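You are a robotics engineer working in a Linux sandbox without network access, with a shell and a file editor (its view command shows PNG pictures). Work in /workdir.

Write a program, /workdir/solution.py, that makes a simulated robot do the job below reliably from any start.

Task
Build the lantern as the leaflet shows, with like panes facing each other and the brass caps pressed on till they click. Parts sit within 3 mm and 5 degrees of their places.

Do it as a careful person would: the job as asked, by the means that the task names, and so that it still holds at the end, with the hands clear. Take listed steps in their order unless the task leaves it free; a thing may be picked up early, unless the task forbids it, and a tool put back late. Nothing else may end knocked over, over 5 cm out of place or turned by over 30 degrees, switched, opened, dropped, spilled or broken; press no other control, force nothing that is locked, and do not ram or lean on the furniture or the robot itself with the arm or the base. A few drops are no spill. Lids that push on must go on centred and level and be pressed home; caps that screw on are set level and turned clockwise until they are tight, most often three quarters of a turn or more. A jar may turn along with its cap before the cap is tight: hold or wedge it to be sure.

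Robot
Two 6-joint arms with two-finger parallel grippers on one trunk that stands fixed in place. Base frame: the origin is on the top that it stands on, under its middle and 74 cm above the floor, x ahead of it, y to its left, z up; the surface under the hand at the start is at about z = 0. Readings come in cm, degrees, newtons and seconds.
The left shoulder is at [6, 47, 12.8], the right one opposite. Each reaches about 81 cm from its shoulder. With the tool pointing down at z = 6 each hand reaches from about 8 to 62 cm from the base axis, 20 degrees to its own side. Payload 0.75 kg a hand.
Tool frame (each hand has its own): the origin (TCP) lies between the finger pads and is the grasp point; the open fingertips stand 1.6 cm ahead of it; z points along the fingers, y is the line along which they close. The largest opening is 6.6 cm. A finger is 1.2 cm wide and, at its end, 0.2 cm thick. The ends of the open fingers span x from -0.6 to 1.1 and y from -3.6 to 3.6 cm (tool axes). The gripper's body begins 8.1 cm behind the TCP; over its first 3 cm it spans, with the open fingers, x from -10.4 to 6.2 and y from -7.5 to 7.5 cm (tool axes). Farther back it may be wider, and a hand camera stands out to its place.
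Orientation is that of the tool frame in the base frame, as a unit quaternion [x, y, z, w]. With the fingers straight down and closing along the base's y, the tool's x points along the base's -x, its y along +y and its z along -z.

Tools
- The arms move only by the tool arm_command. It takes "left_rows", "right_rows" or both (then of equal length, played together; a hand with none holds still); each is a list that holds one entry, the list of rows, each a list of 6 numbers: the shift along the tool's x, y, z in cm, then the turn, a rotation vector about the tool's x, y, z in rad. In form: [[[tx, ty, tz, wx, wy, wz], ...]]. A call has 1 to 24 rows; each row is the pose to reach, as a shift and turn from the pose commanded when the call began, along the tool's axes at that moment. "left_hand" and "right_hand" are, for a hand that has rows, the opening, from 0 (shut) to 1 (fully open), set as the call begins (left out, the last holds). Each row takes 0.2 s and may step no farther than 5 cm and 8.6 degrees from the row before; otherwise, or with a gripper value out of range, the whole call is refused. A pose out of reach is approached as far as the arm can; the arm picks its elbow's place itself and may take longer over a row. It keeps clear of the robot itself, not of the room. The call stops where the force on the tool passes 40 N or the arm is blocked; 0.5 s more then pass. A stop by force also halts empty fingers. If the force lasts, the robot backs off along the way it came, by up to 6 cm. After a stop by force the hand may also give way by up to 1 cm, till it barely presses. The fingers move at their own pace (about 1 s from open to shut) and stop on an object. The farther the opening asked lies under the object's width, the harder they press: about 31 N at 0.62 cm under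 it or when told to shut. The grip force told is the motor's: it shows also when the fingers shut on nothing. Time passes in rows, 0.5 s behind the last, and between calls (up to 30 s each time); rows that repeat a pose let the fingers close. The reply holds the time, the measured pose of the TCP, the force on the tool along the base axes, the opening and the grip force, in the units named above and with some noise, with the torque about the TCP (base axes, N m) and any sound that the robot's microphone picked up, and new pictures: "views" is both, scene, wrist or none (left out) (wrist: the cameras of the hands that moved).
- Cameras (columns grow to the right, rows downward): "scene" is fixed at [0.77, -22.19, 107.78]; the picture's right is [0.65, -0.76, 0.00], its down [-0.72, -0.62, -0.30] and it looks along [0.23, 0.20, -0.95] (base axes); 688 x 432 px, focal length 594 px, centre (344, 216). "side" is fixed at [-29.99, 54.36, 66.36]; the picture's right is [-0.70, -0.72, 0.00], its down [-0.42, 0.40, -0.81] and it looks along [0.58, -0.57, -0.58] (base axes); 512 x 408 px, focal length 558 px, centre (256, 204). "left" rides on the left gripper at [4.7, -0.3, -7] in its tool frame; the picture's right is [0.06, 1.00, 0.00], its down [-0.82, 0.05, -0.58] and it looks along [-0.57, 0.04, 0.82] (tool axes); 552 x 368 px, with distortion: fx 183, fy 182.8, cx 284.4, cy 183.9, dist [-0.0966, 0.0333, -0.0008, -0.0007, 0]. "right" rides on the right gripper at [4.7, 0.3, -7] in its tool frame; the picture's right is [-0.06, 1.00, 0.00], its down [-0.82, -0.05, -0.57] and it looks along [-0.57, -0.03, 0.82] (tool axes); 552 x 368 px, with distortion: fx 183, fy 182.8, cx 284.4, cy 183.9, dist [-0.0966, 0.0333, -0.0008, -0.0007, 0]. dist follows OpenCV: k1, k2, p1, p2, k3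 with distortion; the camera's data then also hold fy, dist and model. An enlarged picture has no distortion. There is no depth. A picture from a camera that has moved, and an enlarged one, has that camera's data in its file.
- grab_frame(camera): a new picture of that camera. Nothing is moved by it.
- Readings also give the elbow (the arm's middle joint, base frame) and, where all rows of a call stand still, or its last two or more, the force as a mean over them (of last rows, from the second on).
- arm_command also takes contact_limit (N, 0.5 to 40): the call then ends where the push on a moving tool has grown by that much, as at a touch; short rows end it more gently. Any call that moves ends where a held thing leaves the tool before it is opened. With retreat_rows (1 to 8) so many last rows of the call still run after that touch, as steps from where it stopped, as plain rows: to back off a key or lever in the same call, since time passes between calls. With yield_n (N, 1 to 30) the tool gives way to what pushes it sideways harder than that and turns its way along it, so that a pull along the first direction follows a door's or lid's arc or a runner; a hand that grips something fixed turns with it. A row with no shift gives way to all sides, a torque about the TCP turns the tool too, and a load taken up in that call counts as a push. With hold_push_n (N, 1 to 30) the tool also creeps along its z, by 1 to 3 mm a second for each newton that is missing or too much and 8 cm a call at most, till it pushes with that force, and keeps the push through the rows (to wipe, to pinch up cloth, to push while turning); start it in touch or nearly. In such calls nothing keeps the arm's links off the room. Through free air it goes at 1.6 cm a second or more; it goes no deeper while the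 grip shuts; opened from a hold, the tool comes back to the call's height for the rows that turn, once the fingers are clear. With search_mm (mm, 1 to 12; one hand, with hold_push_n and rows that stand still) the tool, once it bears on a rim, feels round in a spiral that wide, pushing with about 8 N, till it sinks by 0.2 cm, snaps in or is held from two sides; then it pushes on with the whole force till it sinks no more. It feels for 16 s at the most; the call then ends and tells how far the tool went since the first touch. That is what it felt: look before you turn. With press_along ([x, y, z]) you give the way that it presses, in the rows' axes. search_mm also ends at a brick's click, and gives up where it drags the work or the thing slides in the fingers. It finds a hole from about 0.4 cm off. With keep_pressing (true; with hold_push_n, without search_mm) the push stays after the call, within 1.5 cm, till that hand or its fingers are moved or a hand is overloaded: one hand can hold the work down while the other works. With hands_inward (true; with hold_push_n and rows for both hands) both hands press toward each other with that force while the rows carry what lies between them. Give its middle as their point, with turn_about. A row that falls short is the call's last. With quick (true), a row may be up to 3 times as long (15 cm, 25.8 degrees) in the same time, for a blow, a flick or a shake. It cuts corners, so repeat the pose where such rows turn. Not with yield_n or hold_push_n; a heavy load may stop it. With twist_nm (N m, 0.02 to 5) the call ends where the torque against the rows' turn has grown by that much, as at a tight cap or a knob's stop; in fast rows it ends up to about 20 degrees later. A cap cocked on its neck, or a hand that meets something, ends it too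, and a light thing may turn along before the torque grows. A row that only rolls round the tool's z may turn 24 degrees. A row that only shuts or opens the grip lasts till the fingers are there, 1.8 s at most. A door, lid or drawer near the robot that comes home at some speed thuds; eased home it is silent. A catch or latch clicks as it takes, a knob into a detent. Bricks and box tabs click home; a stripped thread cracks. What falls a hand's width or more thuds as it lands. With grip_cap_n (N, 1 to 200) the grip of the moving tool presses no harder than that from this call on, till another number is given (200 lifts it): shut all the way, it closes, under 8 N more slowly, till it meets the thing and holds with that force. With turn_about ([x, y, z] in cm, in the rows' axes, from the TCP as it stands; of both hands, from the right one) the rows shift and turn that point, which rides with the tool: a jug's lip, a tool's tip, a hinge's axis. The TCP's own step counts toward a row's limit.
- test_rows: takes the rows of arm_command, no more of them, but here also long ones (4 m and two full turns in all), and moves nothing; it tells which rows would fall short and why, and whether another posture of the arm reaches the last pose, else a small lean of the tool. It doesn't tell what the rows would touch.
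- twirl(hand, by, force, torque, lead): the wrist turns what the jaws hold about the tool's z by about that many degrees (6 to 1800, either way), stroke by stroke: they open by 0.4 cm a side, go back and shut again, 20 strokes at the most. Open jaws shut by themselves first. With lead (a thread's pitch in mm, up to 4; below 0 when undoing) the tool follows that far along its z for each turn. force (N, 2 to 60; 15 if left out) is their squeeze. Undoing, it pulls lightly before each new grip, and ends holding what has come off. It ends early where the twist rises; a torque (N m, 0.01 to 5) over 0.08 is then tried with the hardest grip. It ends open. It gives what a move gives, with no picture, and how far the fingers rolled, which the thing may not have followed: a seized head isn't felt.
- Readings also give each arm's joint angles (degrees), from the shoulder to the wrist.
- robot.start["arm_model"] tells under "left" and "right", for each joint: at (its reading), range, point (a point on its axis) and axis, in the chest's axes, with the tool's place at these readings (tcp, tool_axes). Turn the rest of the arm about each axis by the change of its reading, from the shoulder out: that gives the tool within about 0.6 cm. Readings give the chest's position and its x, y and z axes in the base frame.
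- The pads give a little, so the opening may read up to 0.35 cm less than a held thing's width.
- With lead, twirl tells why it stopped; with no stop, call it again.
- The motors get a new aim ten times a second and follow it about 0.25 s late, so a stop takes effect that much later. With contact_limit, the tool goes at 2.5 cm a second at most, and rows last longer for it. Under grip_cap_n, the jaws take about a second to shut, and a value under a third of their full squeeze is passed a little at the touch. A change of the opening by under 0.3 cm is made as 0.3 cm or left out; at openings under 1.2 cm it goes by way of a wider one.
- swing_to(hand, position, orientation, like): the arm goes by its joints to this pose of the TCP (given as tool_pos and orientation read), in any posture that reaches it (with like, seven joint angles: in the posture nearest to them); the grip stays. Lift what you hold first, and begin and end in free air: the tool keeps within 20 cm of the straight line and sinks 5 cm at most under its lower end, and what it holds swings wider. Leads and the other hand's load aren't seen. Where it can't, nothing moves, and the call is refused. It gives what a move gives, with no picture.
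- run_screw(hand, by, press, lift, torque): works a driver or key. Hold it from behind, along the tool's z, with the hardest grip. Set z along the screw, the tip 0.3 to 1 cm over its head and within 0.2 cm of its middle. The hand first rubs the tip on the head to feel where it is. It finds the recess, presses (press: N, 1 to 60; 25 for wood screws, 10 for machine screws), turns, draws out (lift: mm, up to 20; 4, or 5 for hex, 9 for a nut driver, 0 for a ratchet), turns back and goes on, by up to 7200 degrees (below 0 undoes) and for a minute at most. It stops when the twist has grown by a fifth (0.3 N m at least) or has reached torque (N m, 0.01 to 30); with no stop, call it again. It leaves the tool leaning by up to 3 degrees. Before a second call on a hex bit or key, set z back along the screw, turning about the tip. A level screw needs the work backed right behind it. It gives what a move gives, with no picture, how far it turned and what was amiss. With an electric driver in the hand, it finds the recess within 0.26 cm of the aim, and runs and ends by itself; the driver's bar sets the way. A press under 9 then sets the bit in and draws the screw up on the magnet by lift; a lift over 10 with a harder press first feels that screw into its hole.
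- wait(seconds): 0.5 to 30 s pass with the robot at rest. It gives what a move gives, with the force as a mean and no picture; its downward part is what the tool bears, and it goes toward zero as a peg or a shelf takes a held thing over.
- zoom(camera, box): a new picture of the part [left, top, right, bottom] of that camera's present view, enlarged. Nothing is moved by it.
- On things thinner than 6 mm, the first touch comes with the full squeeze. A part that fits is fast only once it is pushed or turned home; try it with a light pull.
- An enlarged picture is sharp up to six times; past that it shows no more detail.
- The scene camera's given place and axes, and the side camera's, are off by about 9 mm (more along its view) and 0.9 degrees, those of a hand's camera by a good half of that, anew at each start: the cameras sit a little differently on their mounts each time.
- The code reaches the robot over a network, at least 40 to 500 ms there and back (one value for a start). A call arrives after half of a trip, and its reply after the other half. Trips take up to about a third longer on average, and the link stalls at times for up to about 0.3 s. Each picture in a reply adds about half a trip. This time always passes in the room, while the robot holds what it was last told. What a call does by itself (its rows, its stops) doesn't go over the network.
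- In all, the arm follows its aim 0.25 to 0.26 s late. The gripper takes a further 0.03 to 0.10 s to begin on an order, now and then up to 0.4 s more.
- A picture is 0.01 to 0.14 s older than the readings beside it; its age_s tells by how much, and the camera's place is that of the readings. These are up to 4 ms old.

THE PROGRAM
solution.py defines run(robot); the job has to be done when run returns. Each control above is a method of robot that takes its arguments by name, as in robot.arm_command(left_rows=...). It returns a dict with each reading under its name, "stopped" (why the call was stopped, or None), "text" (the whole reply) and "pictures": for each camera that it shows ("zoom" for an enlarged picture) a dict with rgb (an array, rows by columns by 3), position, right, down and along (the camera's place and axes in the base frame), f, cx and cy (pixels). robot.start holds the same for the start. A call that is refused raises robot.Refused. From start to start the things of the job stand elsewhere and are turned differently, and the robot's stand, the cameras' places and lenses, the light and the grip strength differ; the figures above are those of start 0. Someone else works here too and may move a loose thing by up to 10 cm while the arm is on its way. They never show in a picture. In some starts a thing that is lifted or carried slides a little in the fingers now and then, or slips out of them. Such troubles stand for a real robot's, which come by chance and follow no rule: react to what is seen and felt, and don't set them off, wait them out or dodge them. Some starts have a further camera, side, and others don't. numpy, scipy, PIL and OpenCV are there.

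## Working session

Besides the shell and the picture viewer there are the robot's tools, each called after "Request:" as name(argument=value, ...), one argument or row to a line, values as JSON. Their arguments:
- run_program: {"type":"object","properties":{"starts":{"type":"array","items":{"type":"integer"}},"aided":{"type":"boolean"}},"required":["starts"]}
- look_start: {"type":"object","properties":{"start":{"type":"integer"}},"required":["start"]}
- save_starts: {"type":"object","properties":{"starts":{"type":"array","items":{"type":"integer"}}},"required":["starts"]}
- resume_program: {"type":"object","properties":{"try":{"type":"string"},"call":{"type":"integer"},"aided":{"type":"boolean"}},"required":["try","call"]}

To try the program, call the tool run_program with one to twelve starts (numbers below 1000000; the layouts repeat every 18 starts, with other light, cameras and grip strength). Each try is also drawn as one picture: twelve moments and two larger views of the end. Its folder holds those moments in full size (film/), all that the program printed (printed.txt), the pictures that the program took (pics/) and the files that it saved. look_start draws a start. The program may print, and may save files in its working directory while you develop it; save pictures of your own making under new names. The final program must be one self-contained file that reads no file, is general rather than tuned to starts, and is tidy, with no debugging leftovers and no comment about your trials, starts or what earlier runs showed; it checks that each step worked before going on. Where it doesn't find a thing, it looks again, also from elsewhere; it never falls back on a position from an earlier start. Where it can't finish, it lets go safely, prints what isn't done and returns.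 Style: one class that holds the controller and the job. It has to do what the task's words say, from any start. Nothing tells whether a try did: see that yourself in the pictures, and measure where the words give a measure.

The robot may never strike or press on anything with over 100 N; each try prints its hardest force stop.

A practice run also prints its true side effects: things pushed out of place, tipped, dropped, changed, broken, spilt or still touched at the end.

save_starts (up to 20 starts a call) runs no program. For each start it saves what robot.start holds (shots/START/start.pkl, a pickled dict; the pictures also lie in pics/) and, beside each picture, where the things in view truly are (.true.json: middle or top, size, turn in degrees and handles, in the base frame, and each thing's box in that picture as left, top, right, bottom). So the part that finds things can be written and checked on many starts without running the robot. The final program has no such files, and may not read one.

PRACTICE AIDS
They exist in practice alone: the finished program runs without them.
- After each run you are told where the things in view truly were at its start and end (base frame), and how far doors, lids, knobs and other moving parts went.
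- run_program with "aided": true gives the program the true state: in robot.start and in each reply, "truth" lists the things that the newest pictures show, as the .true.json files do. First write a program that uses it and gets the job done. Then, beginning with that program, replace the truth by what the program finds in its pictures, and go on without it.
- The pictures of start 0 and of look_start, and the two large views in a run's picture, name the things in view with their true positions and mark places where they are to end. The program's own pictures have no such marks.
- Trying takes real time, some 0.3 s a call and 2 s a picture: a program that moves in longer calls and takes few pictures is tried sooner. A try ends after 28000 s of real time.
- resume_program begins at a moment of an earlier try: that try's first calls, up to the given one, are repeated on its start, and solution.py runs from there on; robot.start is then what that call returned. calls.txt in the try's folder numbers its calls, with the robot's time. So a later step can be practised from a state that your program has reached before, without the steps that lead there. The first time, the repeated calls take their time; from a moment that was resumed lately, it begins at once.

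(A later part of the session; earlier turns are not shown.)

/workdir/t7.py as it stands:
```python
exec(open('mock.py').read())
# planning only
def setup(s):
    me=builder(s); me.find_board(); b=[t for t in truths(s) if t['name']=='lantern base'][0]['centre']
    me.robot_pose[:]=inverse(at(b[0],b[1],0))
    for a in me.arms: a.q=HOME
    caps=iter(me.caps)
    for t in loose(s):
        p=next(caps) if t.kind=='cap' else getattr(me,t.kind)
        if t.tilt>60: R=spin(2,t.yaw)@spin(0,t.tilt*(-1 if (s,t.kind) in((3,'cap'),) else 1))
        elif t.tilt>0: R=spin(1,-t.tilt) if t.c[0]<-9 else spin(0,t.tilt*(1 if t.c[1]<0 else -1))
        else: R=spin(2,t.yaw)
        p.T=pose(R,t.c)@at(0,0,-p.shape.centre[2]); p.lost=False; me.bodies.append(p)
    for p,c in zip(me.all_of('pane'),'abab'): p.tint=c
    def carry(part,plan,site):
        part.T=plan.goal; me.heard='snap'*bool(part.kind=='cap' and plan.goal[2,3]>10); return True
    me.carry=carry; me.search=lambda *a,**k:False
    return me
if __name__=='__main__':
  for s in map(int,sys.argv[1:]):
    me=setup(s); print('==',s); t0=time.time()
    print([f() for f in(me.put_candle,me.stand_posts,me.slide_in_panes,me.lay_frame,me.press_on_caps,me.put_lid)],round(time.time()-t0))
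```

```bash
cd /workdir; cat src/d_arm.py; cat src/e_control.py
```

```text
# ---------------------------------------------------------------- the arms

SHOULDER = np.array([6.0, 47.0, 12.8])
UPPER_ARM, FOREARM, WRIST_TO_TCP = np.array([5.955, 0.0, 30.0]), 30.0, 19.98
JOINT_RANGE = np.array([[-110, -70, 24, -125, 12, -170], [110, 66, 165, 125, 122, 170]], float)
HOME = np.array([-8.0, -32.0, 118.0, 0.0, 72.0, 0.0])
FULL_OPENING = 6.6
STIFFNESS = np.array([0.75, 3.6, 3.6, 1.0, 1.0, 1.0])  # N m per degree
HAND_CENTRE = np.array([-1.5, 0.0, -13.0])

# Weight and friction keep each joint behind its aim. The factors of `lead_terms` are learnt while
# the arms move; they start from these values and deviations.
LEAD_FACTORS = np.array([[0.02, 0, 0.13, 0], [0.17, -0.0305, 0.28, 0.0164], [-0.05, -0.013, 0.25, 0.006],
                         [0.03, -0.045, 0.11, 0], [0.02, -0.038, 0.13, 0], [0, 0, 0.06, 0]])
LEAD_DEVIATIONS = np.array([[0.05, 0, 0.05, 0], [0.2, 0.008, 0.15, 0.005], [0.15, 0.006, 0.1, 0.004],
                            [0.06, 0.015, 0.05, 0.005], [0.06, 0.015, 0.05, 0.005], [0.05, 0.01, 0.04, 0]])

# An arm's calibration: joint offsets, sag of shoulder and elbow, then the shift and turn of the
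# arm's foot and of its camera. These are their deviations before anything has been seen.
CALIBRATION_PRIOR = np.r_[1.6, 1.1, 1.1, 3.5, 1.6, 3.0, 0.3, 0.3, 2.0, 2.0, 0.4, 0.15, 0.15, 0.5, [0.5] * 3, [0.5] * 3]

LINK_SHAPES = [
    shape([box((-8, 6), (-6, 6), (-10, 4))], grain=3),
    shape([box((-2.5, 2.5), (-5, 5), (0, 30)), box((-2.5, 9), (-5.5, 5.5), (25, 33.5))], grain=3),
    shape([box((-3, 3), (-5, 5), (0, 12)), box((-2.8, 2.8), (-3.5, 3.5), (12, 32))], grain=2),
    shape([box((-3.8, 2.8), (-7.5, 7.5), (-10.5, -7.5)), box((2.8, 6.2), (-1.2, 1.2), (-10, -7.4)),
           box((-11.5, -3.8), (-2.4, 2.4), (-14.5, -9.3)), box((-4.2, 2.2), (-3.2, 3.2), (-22, -10.5))], grain=1.2),
]
FINGERS = [shape([hull([(x, side * y, z) for xs, ys, z in (((-0.6, 0.6), (0, 0.25), 1.55),
                                                           ((-3.0, 2.2), (0.6, 2.6), -5.5),
                                                           ((-3.0, 2.2), (0.8, 2.8), -7.5))
                        for x in xs for y in ys])], grain=0.5) for side in (-1, 1)]
FOOT_ZONE = shape([turned((9, -12.8), (9, -5), sides=12)], grain=2)
FIXED_ROBOT = shape([turned((5.5, 0), (5.5, 7)), hull(np.vstack([ring(3, 7, sides=8), ring(3, 60, (-15, 0), 8)]))]
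                    + [hull(np.vstack([ring(11.5, z, (6, y), 8) for z in (0, 3)])) for y in (-47, 47)], grain=2)


def stack_poses(R, p):
    T = np.zeros(np.broadcast_shapes(R.shape[:-2], p.shape[:-1]) + (4, 4))
    T[..., :3, :3], T[..., :3, 3], T[..., 3, 3] = R, p, 1
    return T


def small_poses(x):
    """Poses from shifts and small turns in degrees."""
    return stack_poses(spin(0, x[..., 3]) @ spin(1, x[..., 4]) @ spin(2, x[..., 5]), x[..., :3])


def link_poses(side, q):
    """Turret, upper arm, forearm and tool as seen from the shoulder; side is -1 for the left arm."""
    q = np.asarray(q, float)
    turret = spin(2, side * q[..., 0])
    upper = turret @ spin(1, q[..., 1])
    fore = upper @ spin(1, q[..., 2])
    tool = fore @ spin(2, side * q[..., 3]) @ spin(1, q[..., 4]) @ spin(2, side * q[..., 5])
    elbow = upper @ UPPER_ARM
    tcp = elbow + FOREARM * fore[..., 2] + WRIST_TO_TCP * tool[..., 2]
    return [stack_poses(R, p) for R, p in ((turret, 0 * tcp), (upper, 0 * tcp), (fore, elbow), (tool, tcp))]


def tool_jacobian(side, q):
    """Shift (cm) and turn (rad) of the tool for a degree of each joint."""
    return offset(link_poses(side, q + 0.01 * np.eye(6))[3], link_poses(side, q)[3]).T * 100


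def joint_angles(side, T):
    """The joints for tool poses seen from the shoulder, with the elbow up; NaN where out of reach."""
    x, y, z = np.moveaxis(T[..., :3, 3] - WRIST_TO_TCP * T[..., :3, 2], -1, 0)
    upper, crank = np.linalg.norm(UPPER_ARM), np.arctan2(UPPER_ARM[0], UPPER_ARM[2])
    cosine = (x * x + y * y + z * z - upper ** 2 - FOREARM ** 2) / (2 * upper * FOREARM)
    bend = np.arccos(np.where(abs(cosine) < 1, cosine, np.nan))
    swing = np.degrees(np.arctan2(y, x))
    lift = np.degrees(np.arctan2(np.hypot(x, y), z) - crank
                      - np.arctan2(FOREARM * np.sin(bend), upper + FOREARM * np.cos(bend)))
    elbow = np.degrees(bend + crank)
    M = spin(1, -lift - elbow) @ spin(2, -swing) @ T[..., :3, :3]
    wrist = np.degrees([np.arctan2(M[..., 1, 2], M[..., 0, 2]), np.arccos(np.clip(M[..., 2, 2], -1, 1)),
                        np.arctan2(M[..., 2, 1], -M[..., 2, 0])])
    return np.stack([side * swing, lift, elbow, side * wrist[0], wrist[1], side * wrist[2]], -1)


def leverage(q):
    """How far ahead the wrist is of the shoulder and of the elbow."""
    lift, pitch = np.radians(q[..., 1]), np.radians(q[..., 1] + q[..., 2])
    fore = FOREARM * np.sin(pitch)
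    return UPPER_ARM[0] * np.cos(lift) + UPPER_ARM[2] * np.sin(lift) + fore, fore


def joint_errors(q, calibration):
    """True joint angles minus those that are read."""
    reach, fore = leverage(q)
    return (calibration[..., :6] + np.eye(6)[1] * (calibration[..., 6] * (reach - 40) / 20)[..., None]
            + np.eye(6)[2] * (calibration[..., 7] * (fore - 28) / 20)[..., None])


def lever_arms(side, q, point=HAND_CENTRE):
    """How far a point of the tool sinks for a radian of each joint: the lever of a weight there."""
    height = (link_poses(side, q[..., None, :] + np.vstack([np.zeros(6), 0.01 * np.eye(6)]))[3] @ np.r_[point, 1])[..., 2]
    return (height[..., :1] - height[..., 1:]) / np.radians(0.01)


def lead_terms(side, q, directions):
    """What the lead of an aim over its joint depends on, for joints that move in these directions."""
    lever = lever_arms(side, q)
    return np.stack([np.ones_like(lever), lever, directions + 0 * lever, directions * abs(lever)], -1)


def strain(q):
    """How awkward postures are: stretched, near a joint's end or with a straight wrist."""
    low, high = JOINT_RANGE
    ease = np.minimum((q - low) / (10, 10, 25, 50, 25, 15), (high - q) / (10, 10, 10, 50, 10, 15))
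    cost = (np.maximum(1 - ease, 0) ** 2).sum(-1)
    return np.where((ease >= 0).all(-1), cost, np.inf)


def gap_between(a, b, limit):
    """The least distance between two bodies, negative where they overlap, and the limit at most."""
    for one, other in ((a, b), (b, a)):
        relative = inverse(other.T) @ one.T
        centre, points = apply(relative, one.shape.centre), None
        for solid in other.shape.solids:
            if depth_outside(solid, centre) < one.shape.radius + limit:
                points = apply(relative, one.shape.points) if points is None else points
                limit = min(limit, depth_outside(solid, points).min())
    return limit


def least_gap(these, those, limit):
    if these and those:
        centres = [np.array([apply(b.T, b.shape.centre) for b in group]) for group in (these, those)]
        apart = (np.linalg.norm(centres[0][:, None] - centres[1], axis=2)
                 - np.add.outer([b.shape.radius for b in these], [b.shape.radius for b in those]))
        for i, j in np.argwhere(apart < limit):
            limit = gap_between(these[i], those[j], limit)
    return limit


# ---------------------------------------------------------------- the job

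class LanternBuilder:
    """Drives both arms, keeps track of the kit and builds the lantern."""

    def __init__(self, robot):
        self.robot = robot
        self.lenses = robot.start["pictures"]
        self.rng = np.random.default_rng(0)
        self.arms = [self.new_arm(name, side) for name, side in zip(HANDS, (-1, 1))]
        self.bodies = []
        self.cameras = {}
        self.board_colours = {}
        self.robot_pose = np.eye(4)
        self.snapped = False
        self.candle, self.lid, *self.caps = map(new_part, ["candle", "lid"] + ["cap"] * 4)
        self.posts = {}
        self.read(robot.start)

    def new_arm(self, name, side):
        start = self.robot.start
        tool = pose(Rotation.from_quat(start[name + "_orientation"]).as_matrix(), start[name + "_tool_pos"])
        return Record(name=name, side=side, shoulder=pose(None, SHOULDER * (1, -side, 1)), q=None, aim=None,
                      factors=LEAD_FACTORS.copy(), factor_doubt=np.diag(LEAD_DEVIATIONS.ravel() ** 2),
                      width=FULL_OPENING, held=None, grip=None, sightings=[],
                      mount=inverse(tool) @ camera_pose(start["pictures"][name]),
                      calibration=np.zeros(len(CALIBRATION_PRIOR)), doubt=np.diag(CALIBRATION_PRIOR ** 2))

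    def other(self, arm):
        return self.arms[arm is self.arms[0]]

    # ------------------------------------------------------------ readings and kinematics

    def read(self, reply):
        """Takes in a reply. The tool's pose is told more finely than the joints, so both are used."""
        self.snapped |= any(sound in reply["text"].lower() for sound in ("snap", "click"))
        weights = 1 / np.r_[[0.012] * 3, [0.0009] * 3]
        for arm in self.arms:
            q = np.delete(np.array(reply[arm.name + "_joint angles"], float), 2)
            told = pose(Rotation.from_quat(reply[arm.name + "_orientation"]).as_matrix(),
                        reply[arm.name + "_tool_pos"])
            J = tool_jacobian(arm.side, q) * weights[:, None]
            miss = offset(told, arm.shoulder @ link_poses(arm.side, q)[3]) * weights
            arm.q = q + np.linalg.solve(J.T @ J + np.eye(6) / 0.035 ** 2, J.T @ miss)
            arm.width = reply[arm.name + "_width"]
            arm.force = np.array(reply[arm.name + "_wrist_force"])
            if arm.held:
                arm.held.T = self.tool(arm) @ arm.grip
                if arm.width < 0.4 * HANDLING[arm.held.kind].width:
                    arm.held.lost, arm.held = True, None

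    def foot(self, arm, calibration):
        return self.robot_pose @ arm.shoulder @ small_poses(calibration[..., 8:14])

    def links(self, arm, q=None, calibration=None):
        q = arm.q if q is None else q
        calibration = arm.calibration if calibration is None else calibration
        foot = self.foot(arm, calibration)
        return [foot @ T for T in link_poses(arm.side, q + joint_errors(q, calibration))]

    def tool(self, arm, q=None):
        """Where the tool truly is at these joint readings."""
        return self.links(arm, q)[3]

    def eye(self, arm, q, calibration):
        return self.links(arm, q, calibration)[3] @ arm.mount @ small_poses(calibration[..., 14:])

    def solve(self, arm, T):
        """The joint readings at which the tool truly has these poses."""
        true = joint_angles(arm.side, inverse(self.foot(arm, arm.calibration)) @ T)
        return true - joint_errors(true - arm.calibration[:6], arm.calibration)

    # ------------------------------------------------------------ moving

    def send(self, arm, aims, opening=None):
        """Plays joint aims as rows. Tells whether they all ran."""
        poses, last = [link_poses(arm.side, arm.aim)[3]], arm.aim
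        for aim in aims:
            step = offset(link_poses(arm.side, aim)[3], poses[-1])
            count = int(max(np.linalg.norm(step[:3]) / 4.6, np.degrees(np.linalg.norm(step[3:])) / 8.2)) + 1
            poses += list(link_poses(arm.side, np.linspace(last, aim, count + 1)[1:])[3])
            last = aim
        hand = {} if opening is None else {arm.name + "_hand": float(np.clip(opening / FULL_OPENING, 0, 1))}
        for first in range(0, len(poses) - 1, 24):
            rows = offset(inverse(poses[first]) @ np.array(poses[first + 1:first + 25]), np.eye(4))
            reply = self.robot.arm_command(**{arm.name + "_rows": [rows.tolist()]}, **hand)
            self.read(reply)
            hand = {}
            if reply["stopped"] or "out of reach" in reply["text"]:
                self.take_aim(arm, arm.q)
                return False
        arm.aim = last
        return True

    def aims_for(self, arm, q, directions):
        """The aims that bring the joints to q when they move in these directions (0: at rest)."""
        aims = q + (lead_terms(arm.side, q, directions) * arm.factors).sum(-1)
        if arm.held:
            weight = 0.0981 * HANDLING[arm.held.kind].mass
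            aims -= weight * lever_arms(arm.side, q, apply(arm.grip, arm.held.shape.centre)) / STIFFNESS
        return aims

    def take_aim(self, arm, q):
        """Rows count from the commanded pose; a swing to a posture close by makes that pose known."""
        aim = self.aims_for(arm, q, np.zeros(6))
        T = arm.shoulder @ link_poses(arm.side, aim)[3]
        try:
            self.read(self.robot.swing_to(hand=arm.name, position=T[:3, 3].tolist(),
                                          orientation=Rotation.from_matrix(T[:3, :3]).as_quat().tolist(),
                                          like=np.insert(aim, 2, 0).tolist()))
        except self.robot.Refused:
            aim = self.aims_for(arm, arm.q, np.zeros(6))
        arm.aim = aim

    def follow(self, arm, path, opening=None, touching=False):
        """Leads the joints along a path, each aim running ahead by what friction holds back."""
        start = trailing = arm.q
        directions = []
        for q in path:
            trailing = np.clip(trailing, q - 0.03, q + 0.03)
            directions.append((q - trailing) / 0.03)
        aims = list(self.aims_for(arm, np.array(path), np.array(directions)))
        done = self.send(arm, aims + aims[-1:], opening)
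        if done and not touching:
            self.learn_leads(arm, start, path[-1], directions[-1])
        return done

    def learn_leads(self, arm, start, goal, directions):
        """Updates the lead factors from where the joints have come to rest in free air."""
        moved = arm.q - start
        directions = np.where(abs(goal - start) > 0.08, directions, np.where(abs(moved) > 0.12, np.sign(moved), 0))
        used = np.flatnonzero(abs(directions) > 0.9)
        arm.factor_doubt += np.kron(np.eye(6), np.diag([0.02 + 0.05 * min(abs(moved).max() / 30, 1), 0, 0, 0]) ** 2)
        H = (np.eye(6)[:, :, None] * lead_terms(arm.side, arm.q, directions)).reshape(6, 24)[used]
        miss = (arm.aim - self.aims_for(arm, arm.q, directions))[used]
        wobble = np.linalg.inv(tool_jacobian(arm.side, arm.q))[used, 3:] * np.radians(0.22)
        S = H @ arm.factor_doubt @ H.T + wobble @ wobble.T + 0.07 ** 2 * np.eye(len(used))
        if len(used) and miss @ np.linalg.solve(S, miss) < 60:
            gain = np.linalg.solve(S, H @ arm.factor_doubt).T
            arm.factors += (gain @ miss).reshape(6, 4)
            arm.factor_doubt -= gain @ H @ arm.factor_doubt

    def forget_leads(self, arm):
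        """Leads that were learnt while the hand touched something are wrong, so the learning starts anew."""
        arm.factors, arm.factor_doubt = LEAD_FACTORS.copy(), np.diag(LEAD_DEVIATIONS.ravel() ** 2)

    def set_fingers(self, arm, opening):
        return self.send(arm, [arm.aim] * 3, opening)

    def glide(self, arm, T, pace=1.0, opening=None, touching=False):
        """Moves the tool in a straight line, by pace cm a row. Tells whether it could."""
        start = self.tool(arm)
        step = offset(T, start)
        count = int(max(np.linalg.norm(step[:3]), np.degrees(np.linalg.norm(step[3:])) / 3) / pace) + 1
        path = self.solve(arm, np.array([nudged(start, step * (k + 1) / count) for k in range(count)]))
        if not np.isfinite(path).all() or abs(np.diff(np.vstack([arm.q, path]), axis=0)).max() > 25:
            return False
        return self.follow(arm, path, opening, touching)

    def settle(self, arm, T, point=(0, 0, 0), within=0.1, rounds=4, pace=0.6):
        """Glides to T, and again till this point of the tool is where T wants it. Tells the miss."""
        goal = T
        for _ in range(rounds):
            if not self.glide(arm, goal, pace):
                return np.inf
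            now = self.tool(arm)
            miss = apply(T, point) - apply(now, point)
            askew = np.degrees(np.linalg.norm(offset(T, now)[3:])) > 1.0
            if np.linalg.norm(miss * (1, 1, 0.5)) < within and not askew:
                break
            goal = T if askew else shifted(now, miss)
        return np.linalg.norm(miss * (1, 1, 0.5))

    def arm_bodies(self, arm, q=None, width=None):
        """The links from the turret out, then the two fingers."""
        links = self.links(arm, q)
        half = (arm.width if width is None else width) / 2
        return ([Record(shape=s, T=T) for s, T in zip(LINK_SHAPES, links)]
                + [Record(shape=s, T=links[3] @ at(0, side * half, 0)) for s, side in zip(FINGERS, (-1, 1))])

    def surroundings(self, arm):
        return self.without(arm.held) + self.arm_bodies(self.other(arm))

    def clearance(self, arm, q, things, limit, width=None):
        """Room between the things and the arm in this posture, with what it holds."""
        parts = self.arm_bodies(arm, q, width)[2:]
        if arm.held:
            parts.append(Record(shape=arm.held.shape, T=parts[1].T @ arm.grip))
        return least_gap(parts, things, min(limit, self.room_at_foot(arm, parts[1:], limit + 2) - 1.5))

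    def room_at_foot(self, arm, parts, limit):
        """The robot keeps a hand well away from its own arm's foot."""
        return least_gap(parts, [Record(shape=FOOT_ZONE, T=self.robot_pose @ arm.shoulder)], limit)

    def route(self, arm, goal, margin):
        """Postures to pass on the way to the goal that keep the margin, or None."""
        things = self.surroundings(arm)
        ends = [(self.tool(arm, q)[:3, 3], self.clearance(arm, q, things, margin)) for q in (arm.q, goal)]

        def clear(a, b):
            count = int(self.effort(arm, a, b) * 2.5) + 2
            for q in sorted(np.linspace(a, b, count + 1)[1:], key=lambda q: abs(q - (a + b) / 2).sum()):
                place = self.tool(arm, q)[:3, 3]
                need = min(margin, *(gap - 0.3 + 0.2 * np.linalg.norm(place - end) for end, gap in ends))
                if self.clearance(arm, q, things, need) < need:
                    return False
            return True

        def raised(q, lift, fold):
            return np.clip(q + (0, -lift, fold, 0, 0, 0), JOINT_RANGE[0] - 5, JOINT_RANGE[1] + 3)

        ways = [[]]
        for lift, fold in ((7, 0), (14, 0), (20, 12), (28, 5), (35, 30)):
            first, second = raised(arm.q, lift, fold), raised(goal, lift, fold)
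            ways += [[(first + second) / 2], [first, second]]
        ways += [[HOME], [raised(arm.q, 14, 0), HOME, raised(goal, 14, 0)]]
        for _ in range(40):
            ways.append([raised(q + self.rng.normal(size=6) * (12, 0, 0, 15, 15, 30), *self.rng.uniform(-5, 35, 2))
                         for q in (arm.q, goal)])
        for way in ways:
            stops = [arm.q, *way, goal]
            if all(clear(a, b) for a, b in zip(stops, stops[1:])):
                return stops
        return None

    def effort(self, arm, a, b):
        """The rows that a move by the joints takes at full pace."""
        T = link_poses(arm.side, np.linspace(a, b, 9))[3]
        steps = offset(T[1:], T[:-1])
        return 8 * max(np.linalg.norm(steps[:, :3], axis=1).max() / 3.8,
                       np.degrees(np.linalg.norm(steps[:, 3:], axis=1)).max() / 7.5, abs(b - a).max() / 80)

    def travel(self, arm, goal, margin=2.5, opening=None):
        """Takes the arm through free air to a posture, sending the other arm home if it is in the way."""
        if not np.isfinite(goal).all():
            return False
        other = self.other(arm)
        crowded = self.clearance(arm, goal, self.arm_bodies(other), 3) < 3
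        stops = None if crowded else self.route(arm, goal, margin)
        if stops is None and abs(other.q - HOME).max() > 5:
            self.go_through(other, self.route(other, HOME, margin))
        return self.go_through(arm, stops or self.route(arm, goal, margin) or self.route(arm, goal, margin / 2), opening)

    def go_through(self, arm, stops, opening=None):
        if stops is None:
            return False
        path = []
        for a, b in zip(stops, stops[1:]):
            count = int(self.effort(arm, a, b)) + 4
            pace = np.minimum(np.minimum(np.arange(count) + 1, count - np.arange(count)), 3)
            path += list(a + np.outer(np.cumsum(pace) / pace.sum(), b - a))
        done = self.follow(arm, path, opening)
        if done and np.linalg.norm((self.tool(arm) - self.tool(arm, path[-1]))[:3, 3]) > 1.1:
            print("RESET LEADS", arm.q - path[-1])  #D
            self.forget_leads(arm)
        return done
```

```bash
cd /workdir; cat src/h_planning.py; cat src/x12.py; cat t24.py t23.py
```

```text
    # ------------------------------------------------------------ planning

    def grasps(self, part):
        """Tool poses in the part's frame, how awkward each is, and by how much the tool comes in askew.

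        A fallen pane can be taken with the tool steeper than the pane is: one finger goes under its
        edge, and the pane swings up into the grip.
        """
        handling = HANDLING[part.kind]
        up = part.T[2, :3]
        downhill = np.degrees(np.arctan2(-up[1], -up[0]))
        fallen = up[2] < (0.98 if part.kind == "pane" else 0.7)
        anyhow = downhill + (np.array([0, -10, 10]) if fallen else np.arange(0, 360, 15))
        leans = (0, 15, 28, 38, 46, 53, 60) + ((68, 78, 90, 100, 112, 125) if fallen else ())
        options = []
        for point, azimuths in handling.pads:
            for azimuth, lean, roll in itertools.product(azimuths or anyhow, leans, (0, 180)):
                G = pose(leaning(azimuth, lean, roll), point) @ at(0, 0, -handling.ahead - 0.6 * (fallen and part.kind == "post"))
                at_edge = part.kind == "pane" and depth_outside(SHAPES["pane"].solids[0], point - 1.45 * G[:3, 2]) > 0
                cost = min(lean / 45, 1.4) ** 2 + 0.1 * np.hypot(*point[:2]) + 0.4 * abs(point[2] - FIRM_HOLD) * (point[2] > 5)
                options += [(G, cost + skew / 50, skew * np.sign(up @ G[:3, 1])) for skew in (0, 18, 32, 42)
                            if skew <= 50 * abs(up[1]) * at_edge and (lean or not roll)]
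        return map(np.array, zip(*options))

    def stations(self, part, T, rise):
        """Tool poses round a grasp at T: the grasp itself, drawn back, and lifted."""
        lifted = T.copy()
        lifted[..., 2, 3] += rise
        return T, T @ at(0, 0, -HANDLING[part.kind].back), lifted

    def crowding(self, arm, part, T, rise, opening, things, least=0.75):
        """What the hand's lack of room at a grasp's stations costs; fingers may come closer than the rest."""
        gap, foot = 2.0, 4.5
        grasp, back, lifted = self.stations(part, T, rise)
        for station in (grasp, back, (grasp + back) / 2, lifted):
            parts = self.arm_bodies(arm, self.solve(arm, station), opening)
            gap = least_gap(parts[4:], things, gap - 0.7) + 0.7
            gap = least_gap(parts[2:4], things, gap)
            gap = least_gap(parts[3:4], parts[:2], gap + 2) - 2
            if gap < least:
                return np.inf
            foot = self.room_at_foot(arm, parts[3:], foot)
        return 0.6 * (2 - gap) ** 2 + 0.6 * min(4.5 - foot, 3) ** 2

    def plan(self, part, goals, rise, start=None):
        """The best arm and grasp to take the part to one of the goals, which it comes down on from `rise` above."""
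        handling = HANDLING[part.kind]
        start = part.T if start is None else start
        grasps, awkwardness, angles = self.grasps(Record(kind=part.kind, T=start))
        skews = stack_poses(spin(0, angles), 1.2 * UP) @ at(0, 0, -1.2)
        picks, puts = start @ grasps @ skews, np.array(goals)[:, None] @ grasps
        lifts = min(handling.sink, 2.0) + 1.5 + abs(angles) / 6
        things, options = self.without(part), []
        for side, (y, z) in itertools.product((-1, 1), ((handling.wide / 2, 1.5), (7.5, -7.5))):
            points = picks[:, :3] @ (0, side * y, z, 1)
            awkwardness[points[:, 2] < floor_under(points + 3 * UP, [b for b in things if b.kind in ("board", "base")])] = np.inf
        for arm in self.arms:
            costs = [np.max([strain(self.solve(arm, T)) for T in self.stations(part, poses, height)], 0)
                     for poses, height in ((picks, lifts), (puts, rise))]
            total = costs[0] + costs[1] + awkwardness
            for tried, grasp in part.misses:
                total += (tried is arm) * np.maximum(1 - np.linalg.norm(offset(grasps, grasp)[:, 3:], axis=1) / 0.7, 0)
            options += [(total[k, g], arm, k, g) for k, g in np.argwhere(np.isfinite(total))]
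        options.sort(key=lambda option: option[0])
        best, known = None, {}
        for cost, arm, k, g in options:
            if best and cost >= best.cost:
                break
            for T, height, opening in ((picks[g], lifts[g], handling.wide), (puts[k, g], rise, handling.loose)):
                key = arm.name, opening, T.round(2).tobytes()
                if key not in known:
                    known[key] = self.crowding(arm, part, T, height, opening, things)
                cost += known[key]
                if cost == np.inf:
                    break
            if cost < (best.cost if best else np.inf):
                best = Record(cost=cost, arm=arm, start=start, grasp=grasps[g], skew=skews[g], goal=goals[k], lift=lifts[g])
        if best and np.linalg.norm((best.goal - start)[:2, 3]) < 2:
            best.lift = max(best.lift, best.goal[2, 3] + rise - start[2, 3])
        return best

    def turns(self, part, T):
        """The poses in which the part would sit at T just as well."""
        step = 15 if part.kind in ROUND else {"post": 360, "pane": 180, "frame": 90}[part.kind]
        return [T @ at(0, 0, 0, yaw) for yaw in range(0, 360, step)]

    def post_hand(self, arm, points, other_eye, slants, coming=(), without=None):
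        """Takes a free hand to where it sees the points from another side than the other eye does."""
        target = points.mean(0)
        options = np.vstack([arm.q, self.viewpoints(arm, target, (19, 25, 32), slants)])
        screens = self.without(without) + self.arm_bodies(self.other(arm))
        taken = unit(target - other_eye)
        scores, shares = [], {}
        for k, (q, T) in enumerate(zip(options, self.eye(arm, options, arm.calibration))):
            key = T[:3, 3].round(1).tobytes()
            if key not in shares:
                shares[key] = 1 - hidden(T[:3, 3], points, screens).mean()
            sight = target - T[:3, 3]
            useful = angle_between(sight, T[:3, :3] @ spin(0, 20)[:, 2]) < 22 and shares[key] > 0.1
            scores.append(useful * (20 + 6 * shares[key] - np.linalg.norm(sight) / 14 - strain(q)
                                    - abs(angle_between(sight, -UP) - slants[1]) / 30 - 2 * (unit(sight) @ taken) ** 4
                                    - abs(q - arm.q).max() / 90 + 0.2 * (k == 0)))
        things = self.surroundings(arm) + list(coming)
        for k in np.argsort(np.nan_to_num(scores))[::-1][:150]:
            if scores[k] > 0 and self.clearance(arm, options[k], things, 3.0, FULL_OPENING) >= 3.0:
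                if k == 0 or self.go_through(arm, self.route(arm, options[k], 2.5), FULL_OPENING):
                    return True
        return False

    def watch(self, arm, points, postures):
        """Posts the other hand where it sees the points, clear of the arm's coming postures."""
        other = self.other(arm)
        coming = [b for q in postures for b in self.arm_bodies(arm, q)]
        if not self.post_hand(other, points, self.camera(arm.name)[0][:3, 3], (45, 58, 70), coming, arm.held):
            if self.clearance(other, other.q, coming, 3.0) < 3.0:
                self.travel(other, HOME)

    def pictures_of(self, points, frame, names=None, without=None):
        """Pictures that hold the frame, from the cameras that see a good part of the points."""
        views = []
        screens = self.without(without) + [b for arm in self.arms for b in self.arm_bodies(arm)]
        for name in (*HANDS, *self.cameras) if names is None else names:
            T, lens = self.camera(name)[0], self.lenses[name]
            probe = Record(T=T, f=lens["f"], centre=np.array([lens["cx"], lens["cy"]]),
                           size=np.array(lens["rgb"].shape[1::-1]))
            shown = in_picture(probe, points) & ~hidden(T[:3, 3], points, screens)
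            if shown.mean() > (0.15 if name in HANDS else 0.5):
                views.append(self.look(name, frame))
        return views
import json,re,numpy as np,collections
D=json.load(open('runs/041_start7/guard.json'))
rs=np.linspace(18.5,8.5,21)
if __name__=='__main__': print(D[0]['text']); print(D[30]['text'])
for d in D:
    m=re.search(r'fall short: row ([\d, ]+)\(row (\d+): ([^;]+);',d['text'])
    if not m: d['r']=None; d['why']='none'; continue
    rows=[int(x) for x in m.group(1).replace(',',' ').split()]; d['why']=m.group(3); d['r']=rs[rows[0]-3] if rows[0]>2 else None
if __name__=='__main__':
  print(collections.Counter(d['why'] for d in D))
  key=lambda d:(d['opening'],d['b'],d['z'])
  for k in dict.fromkeys(map(key,D)):
    print(k)
    for lean in (0,15,28,40,55):
        print('  lean',lean,' '.join('%s%d:%s%s'%('R' if d['roll'] else '',d['da'],d['r'],'' if 'body' in d['why'] else '*') for roll in (0,180) for d in D if key(d)==k and d['lean']==lean and d['roll']==roll))
exec(open('mock.py').read())
me=LanternBuilder.__new__(LanternBuilder); vars(me).update(pickle.load(open('runs/040_start223/st/0470.pkl','rb')))
cap=min(me.caps,key=lambda c:np.linalg.norm(c.T[:2,3]-(-17.33,-27.39))); things=me.without(cap)
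print([(b.kind,b.T[:3,3].round(0)) for b in me.bodies if b.kind in ROUND])
G,awk,_=me.grasps(cap); rows=[]
for arm in me.arms:
  for g,a in zip(G,awk):
    T=cap.T@g; st=max(strain(me.solve(arm,S)) for S in me.stations(cap,T,2.4))
    if st==np.inf or np.isnan(st): continue
    parts=me.arm_bodies(arm,me.solve(arm,T),3.8); foot=[round(float(me.room_at_foot(arm,[p],9)),1) for p in parts[3:]]
    rows.append((min(foot),arm.name,angle_between(T[:3,2],-UP),T[:3,2].round(2),T[:3,0].round(2),round(float(st),2),foot,me.crowding(arm,cap,T,2.4,3.8,things),me.solve(arm,T).round(0)))
rows.sort(key=lambda r:-r[0])
for r in rows[:28]: print(r[1],'lean %.0f'%r[2],*r[3:])
print(len(rows))cat: src/x12.py: No such file or directory
```

```bash
cd /workdir; cat x12.py; python3 t24.py; cat t22.py
```

```text
import re, json
def job(me):
    arm = me.arms[1]; robot = me.robot
    me.take_aim(arm, arm.q + (0, -4, 0, 0, 0, 0))
    me.send(arm, [HOME, np.array([45., -25, 130, 0, 70, 0])]); out = []; print(arm.q)
    for opening, bearings, zs in ((3.8, (10, 40, 66, 90), (1.9,)), (3.8, (66,), (3.3, 5.0)), (6.4, (66,), (1.9,))):
        me.set_fingers(arm, opening)
        here = arm.shoulder @ link_poses(1, arm.aim)[3]
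        for b, z, lean, da, roll in itertools.product(bearings, zs, (0, 15, 22, 28, 38, 55), (-50, -25, -10, 0, 10, 25, 50), (0,)):
            R = leaning(b + 180 + da, lean, roll); d = spin(2, b)[:, 0]
            if roll and abs(da) < 20: continue
            rs = np.linspace(16.5, 10.5, 21)
            P = [pose(R, np.r_[6, -47, z] + r * d) for r in rs]
            P = [pose(R, np.r_[6, -47, 14] + 26 * d), pose(R, np.r_[6, -47, z] + 24 * d)] + P
            rows = offset(inverse(here) @ np.array(P), np.eye(4))
            try: t = robot.test_rows(right_rows=[rows.tolist()])['text']
            except robot.Refused as e: t = 'REFUSED ' + str(e)
            out.append(dict(opening=opening, b=b, z=z, lean=lean, da=da, roll=roll, text=t[:600]))
    json.dump(out, open('guard.json', 'w'))
def run(robot): guarded(robot, job)
right hand would fall short: row 1, 2, 3, 4, 5, 6, 7, 8, 9, 10, 11, 12, 13, 14, 15, 16, 17, 18, 19, 20, 21, 22, 23 (row 1: joint 6 at its end (1 is at the shoulder); short by 19.9 cm and 95.0 degrees; no clear posture reaches the last pose from here)
right hand would fall short: row 16, 17, 18, 19, 20, 21, 22, 23 (row 16: the arm would meet the robot's body; short by 0.4 cm and 0.0 degrees; no clear posture reaches the last pose from here)
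Counter({'joint 6 at its end (1 is at the shoulder)': 175, "the arm would meet the robot's body": 140})
(3.8, 10, 1.9)
  lean 0 -50:None* -25:None* 0:None* 25:15.0 50:16.0 R-50:15.5 R-25:14.5 R25:15.0 R50:None*
  lean 15 -50:None* -25:None* 0:None* 25:13.5 50:15.0 R-50:14.5 R-25:13.0 R25:14.0 R50:None*
  lean 28 -50:None* -25:None* 0:None* 25:12.5 50:14.0 R-50:13.5 R-25:12.0 R25:12.5 R50:None*
  lean 40 -50:None* -25:None* 0:None* 25:12.5 50:13.5 R-50:13.0 R-25:12.0 R25:12.5 R50:None*
  lean 55 -50:None* -25:None* 0:None* 25:12.0 50:13.0 R-50:12.5 R-25:11.5 R25:12.0 R50:None*
(3.8, 40, 1.9)
  lean 0 -50:None* -25:None* 0:None* 25:14.5 50:16.0 R-50:16.5 R-25:15.0 R25:None* R50:None*
  lean 15 -50:None* -25:None* 0:None* 25:13.0 50:15.0 R-50:15.5 R-25:13.5 R25:None* R50:None*
  lean 28 -50:None* -25:None* 0:None* 25:12.5 50:14.0 R-50:14.5 R-25:13.0 R25:None* R50:None*
  lean 40 -50:None* -25:None* 0:None* 25:12.0 50:13.5 R-50:14.0 R-25:12.5 R25:None* R50:None*
  lean 55 -50:None* -25:None* 0:None* 25:11.5 50:13.0 R-50:13.5 R-25:12.5 R25:None* R50:None*
(3.8, 66, 1.9)
  lean 0 -50:None* -25:None* 0:None* 25:14.5 50:15.0 R-50:15.5 R-25:15.0 R25:None* R50:None*
  lean 15 -50:None* -25:None* 0:None* 25:12.5 50:13.5 R-50:15.0 R-25:13.5 R25:None* R50:None*
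  lean 28 -50:None* -25:None* 0:None* 25:11.5 50:13.0 R-50:14.0 R-25:12.5 R25:None* R50:None*
  lean 40 -50:None* -25:None* 0:None* 25:11.0 50:12.5 R-50:13.5 R-25:12.5 R25:None* R50:None*
  lean 55 -50:None* -25:None* 0:None* 25:11.0 50:12.0 R-50:13.0 R-25:12.0 R25:None* R50:None*
(3.8, 90, 1.9)
  lean 0 -50:None* -25:None* 0:None* 25:15.0 50:16.0 R-50:15.5 R-25:None* R25:None* R50:None*
  lean 15 -50:None* -25:None* 0:None* 25:13.5 50:15.0 R-50:14.0 R-25:None* R25:None* R50:None*
  lean 28 -50:None* -25:None* 0:None* 25:12.5 50:14.0 R-50:13.0 R-25:None* R25:None* R50:None*
  lean 40 -50:None* -25:None* 0:None* 25:12.0 50:13.5 R-50:12.5 R-25:None* R25:None* R50:None*
  lean 55 -50:None* -25:None* 0:None* 25:12.0 50:13.0 R-50:12.0 R-25:None* R25:None* R50:None*
(3.8, 66, 3.3)
  lean 0 -50:None* -25:None* 0:None* 25:14.0 50:15.0 R-50:15.5 R-25:15.0 R25:None* R50:None*
  lean 15 -50:None* -25:None* 0:None* 25:12.5 50:13.5 R-50:15.0 R-25:13.5 R25:None* R50:None*
  lean 28 -50:None* -25:None* 0:None* 25:11.5 50:13.0 R-50:14.0 R-25:13.0 R25:None* R50:None*
  lean 40 -50:None* -25:None* 0:None* 25:11.0 50:12.5 R-50:13.5 R-25:13.0 R25:None* R50:None*
  lean 55 -50:None* -25:None* 0:None* 25:11.0 50:12.5 R-50:13.0 R-25:13.0 R25:None* R50:None*
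(3.8, 66, 5.0)
  lean 0 -50:None* -25:None* 0:None* 25:13.5 50:14.0 R-50:15.0 R-25:14.0 R25:None* R50:None*
  lean 15 -50:None* -25:None* 0:None* 25:12.5 50:13.5 R-50:14.5 R-25:13.0 R25:None* R50:None*
  lean 28 -50:None* -25:None* 0:None* 25:11.5 50:13.0 R-50:14.0 R-25:13.0 R25:None* R50:None*
  lean 40 -50:None* -25:None* 0:None* 25:11.5 50:12.5 R-50:13.5 R-25:13.0 R25:None* R50:None*
  lean 55 -50:None* -25:None* 0:None* 25:12.0 50:13.0 R-50:13.0 R-25:13.0 R25:None* R50:None*
(6.4, 66, 1.9)
  lean 0 -50:None* -25:None* 0:None* 25:14.5 50:15.5 R-50:17.0 R-25:15.5 R25:None* R50:None*
  lean 15 -50:None* -25:None* 0:None* 25:13.0 50:15.0 R-50:16.0 R-25:14.0 R25:None* R50:None*
  lean 28 -50:None* -25:None* 0:None* 25:12.0 50:14.0 R-50:15.0 R-25:13.0 R25:None* R50:None*
  lean 40 -50:None* -25:None* 0:None* 25:11.5 50:13.5 R-50:14.5 R-25:13.0 R25:None* R50:None*
  lean 55 -50:None* -25:None* 0:None* 25:11.5 50:13.0 R-50:14.0 R-25:12.5 R25:None* R50:None*
exec(open('t7.py').read().split("if __name__")[0])
for s in map(int,sys.argv[1:]):
    me=setup(s); out=[]
    def carry(part,plan,site):
        T=plan.start@plan.grasp; foot=me.room_at_foot(plan.arm,me.arm_bodies(plan.arm,me.solve(plan.arm,T),HANDLING[part.kind].wide)[3:],9)
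        if foot<4.5 or plan.cost>2.6 or part.kind in ROUND and plan.goal[2,3]<4 and np.linalg.norm(plan.goal[:2,3])>3: out.append('%s%s %s c%.1f lean%.0f foot%.1f%s'%(part.kind,plan.start[:2,3].round(0),plan.arm.name[0],plan.cost,angle_between(T[:3,2],-UP),foot,' (stop)'*bool(np.linalg.norm(plan.goal[:2,3])>9)))
        part.T=plan.goal; return True
    me.carry=carry; o=sys.stdout; sys.stdout=open('/dev/null','w'); t0=time.time()
    r=[f() for f in(me.put_candle,me.stand_posts,me.slide_in_panes,me.lay_frame,me.press_on_caps,me.put_lid)]; sys.stdout=o
    print('==',s,all(r),round(time.time()-t0),' | '.join(out),flush=True)
```

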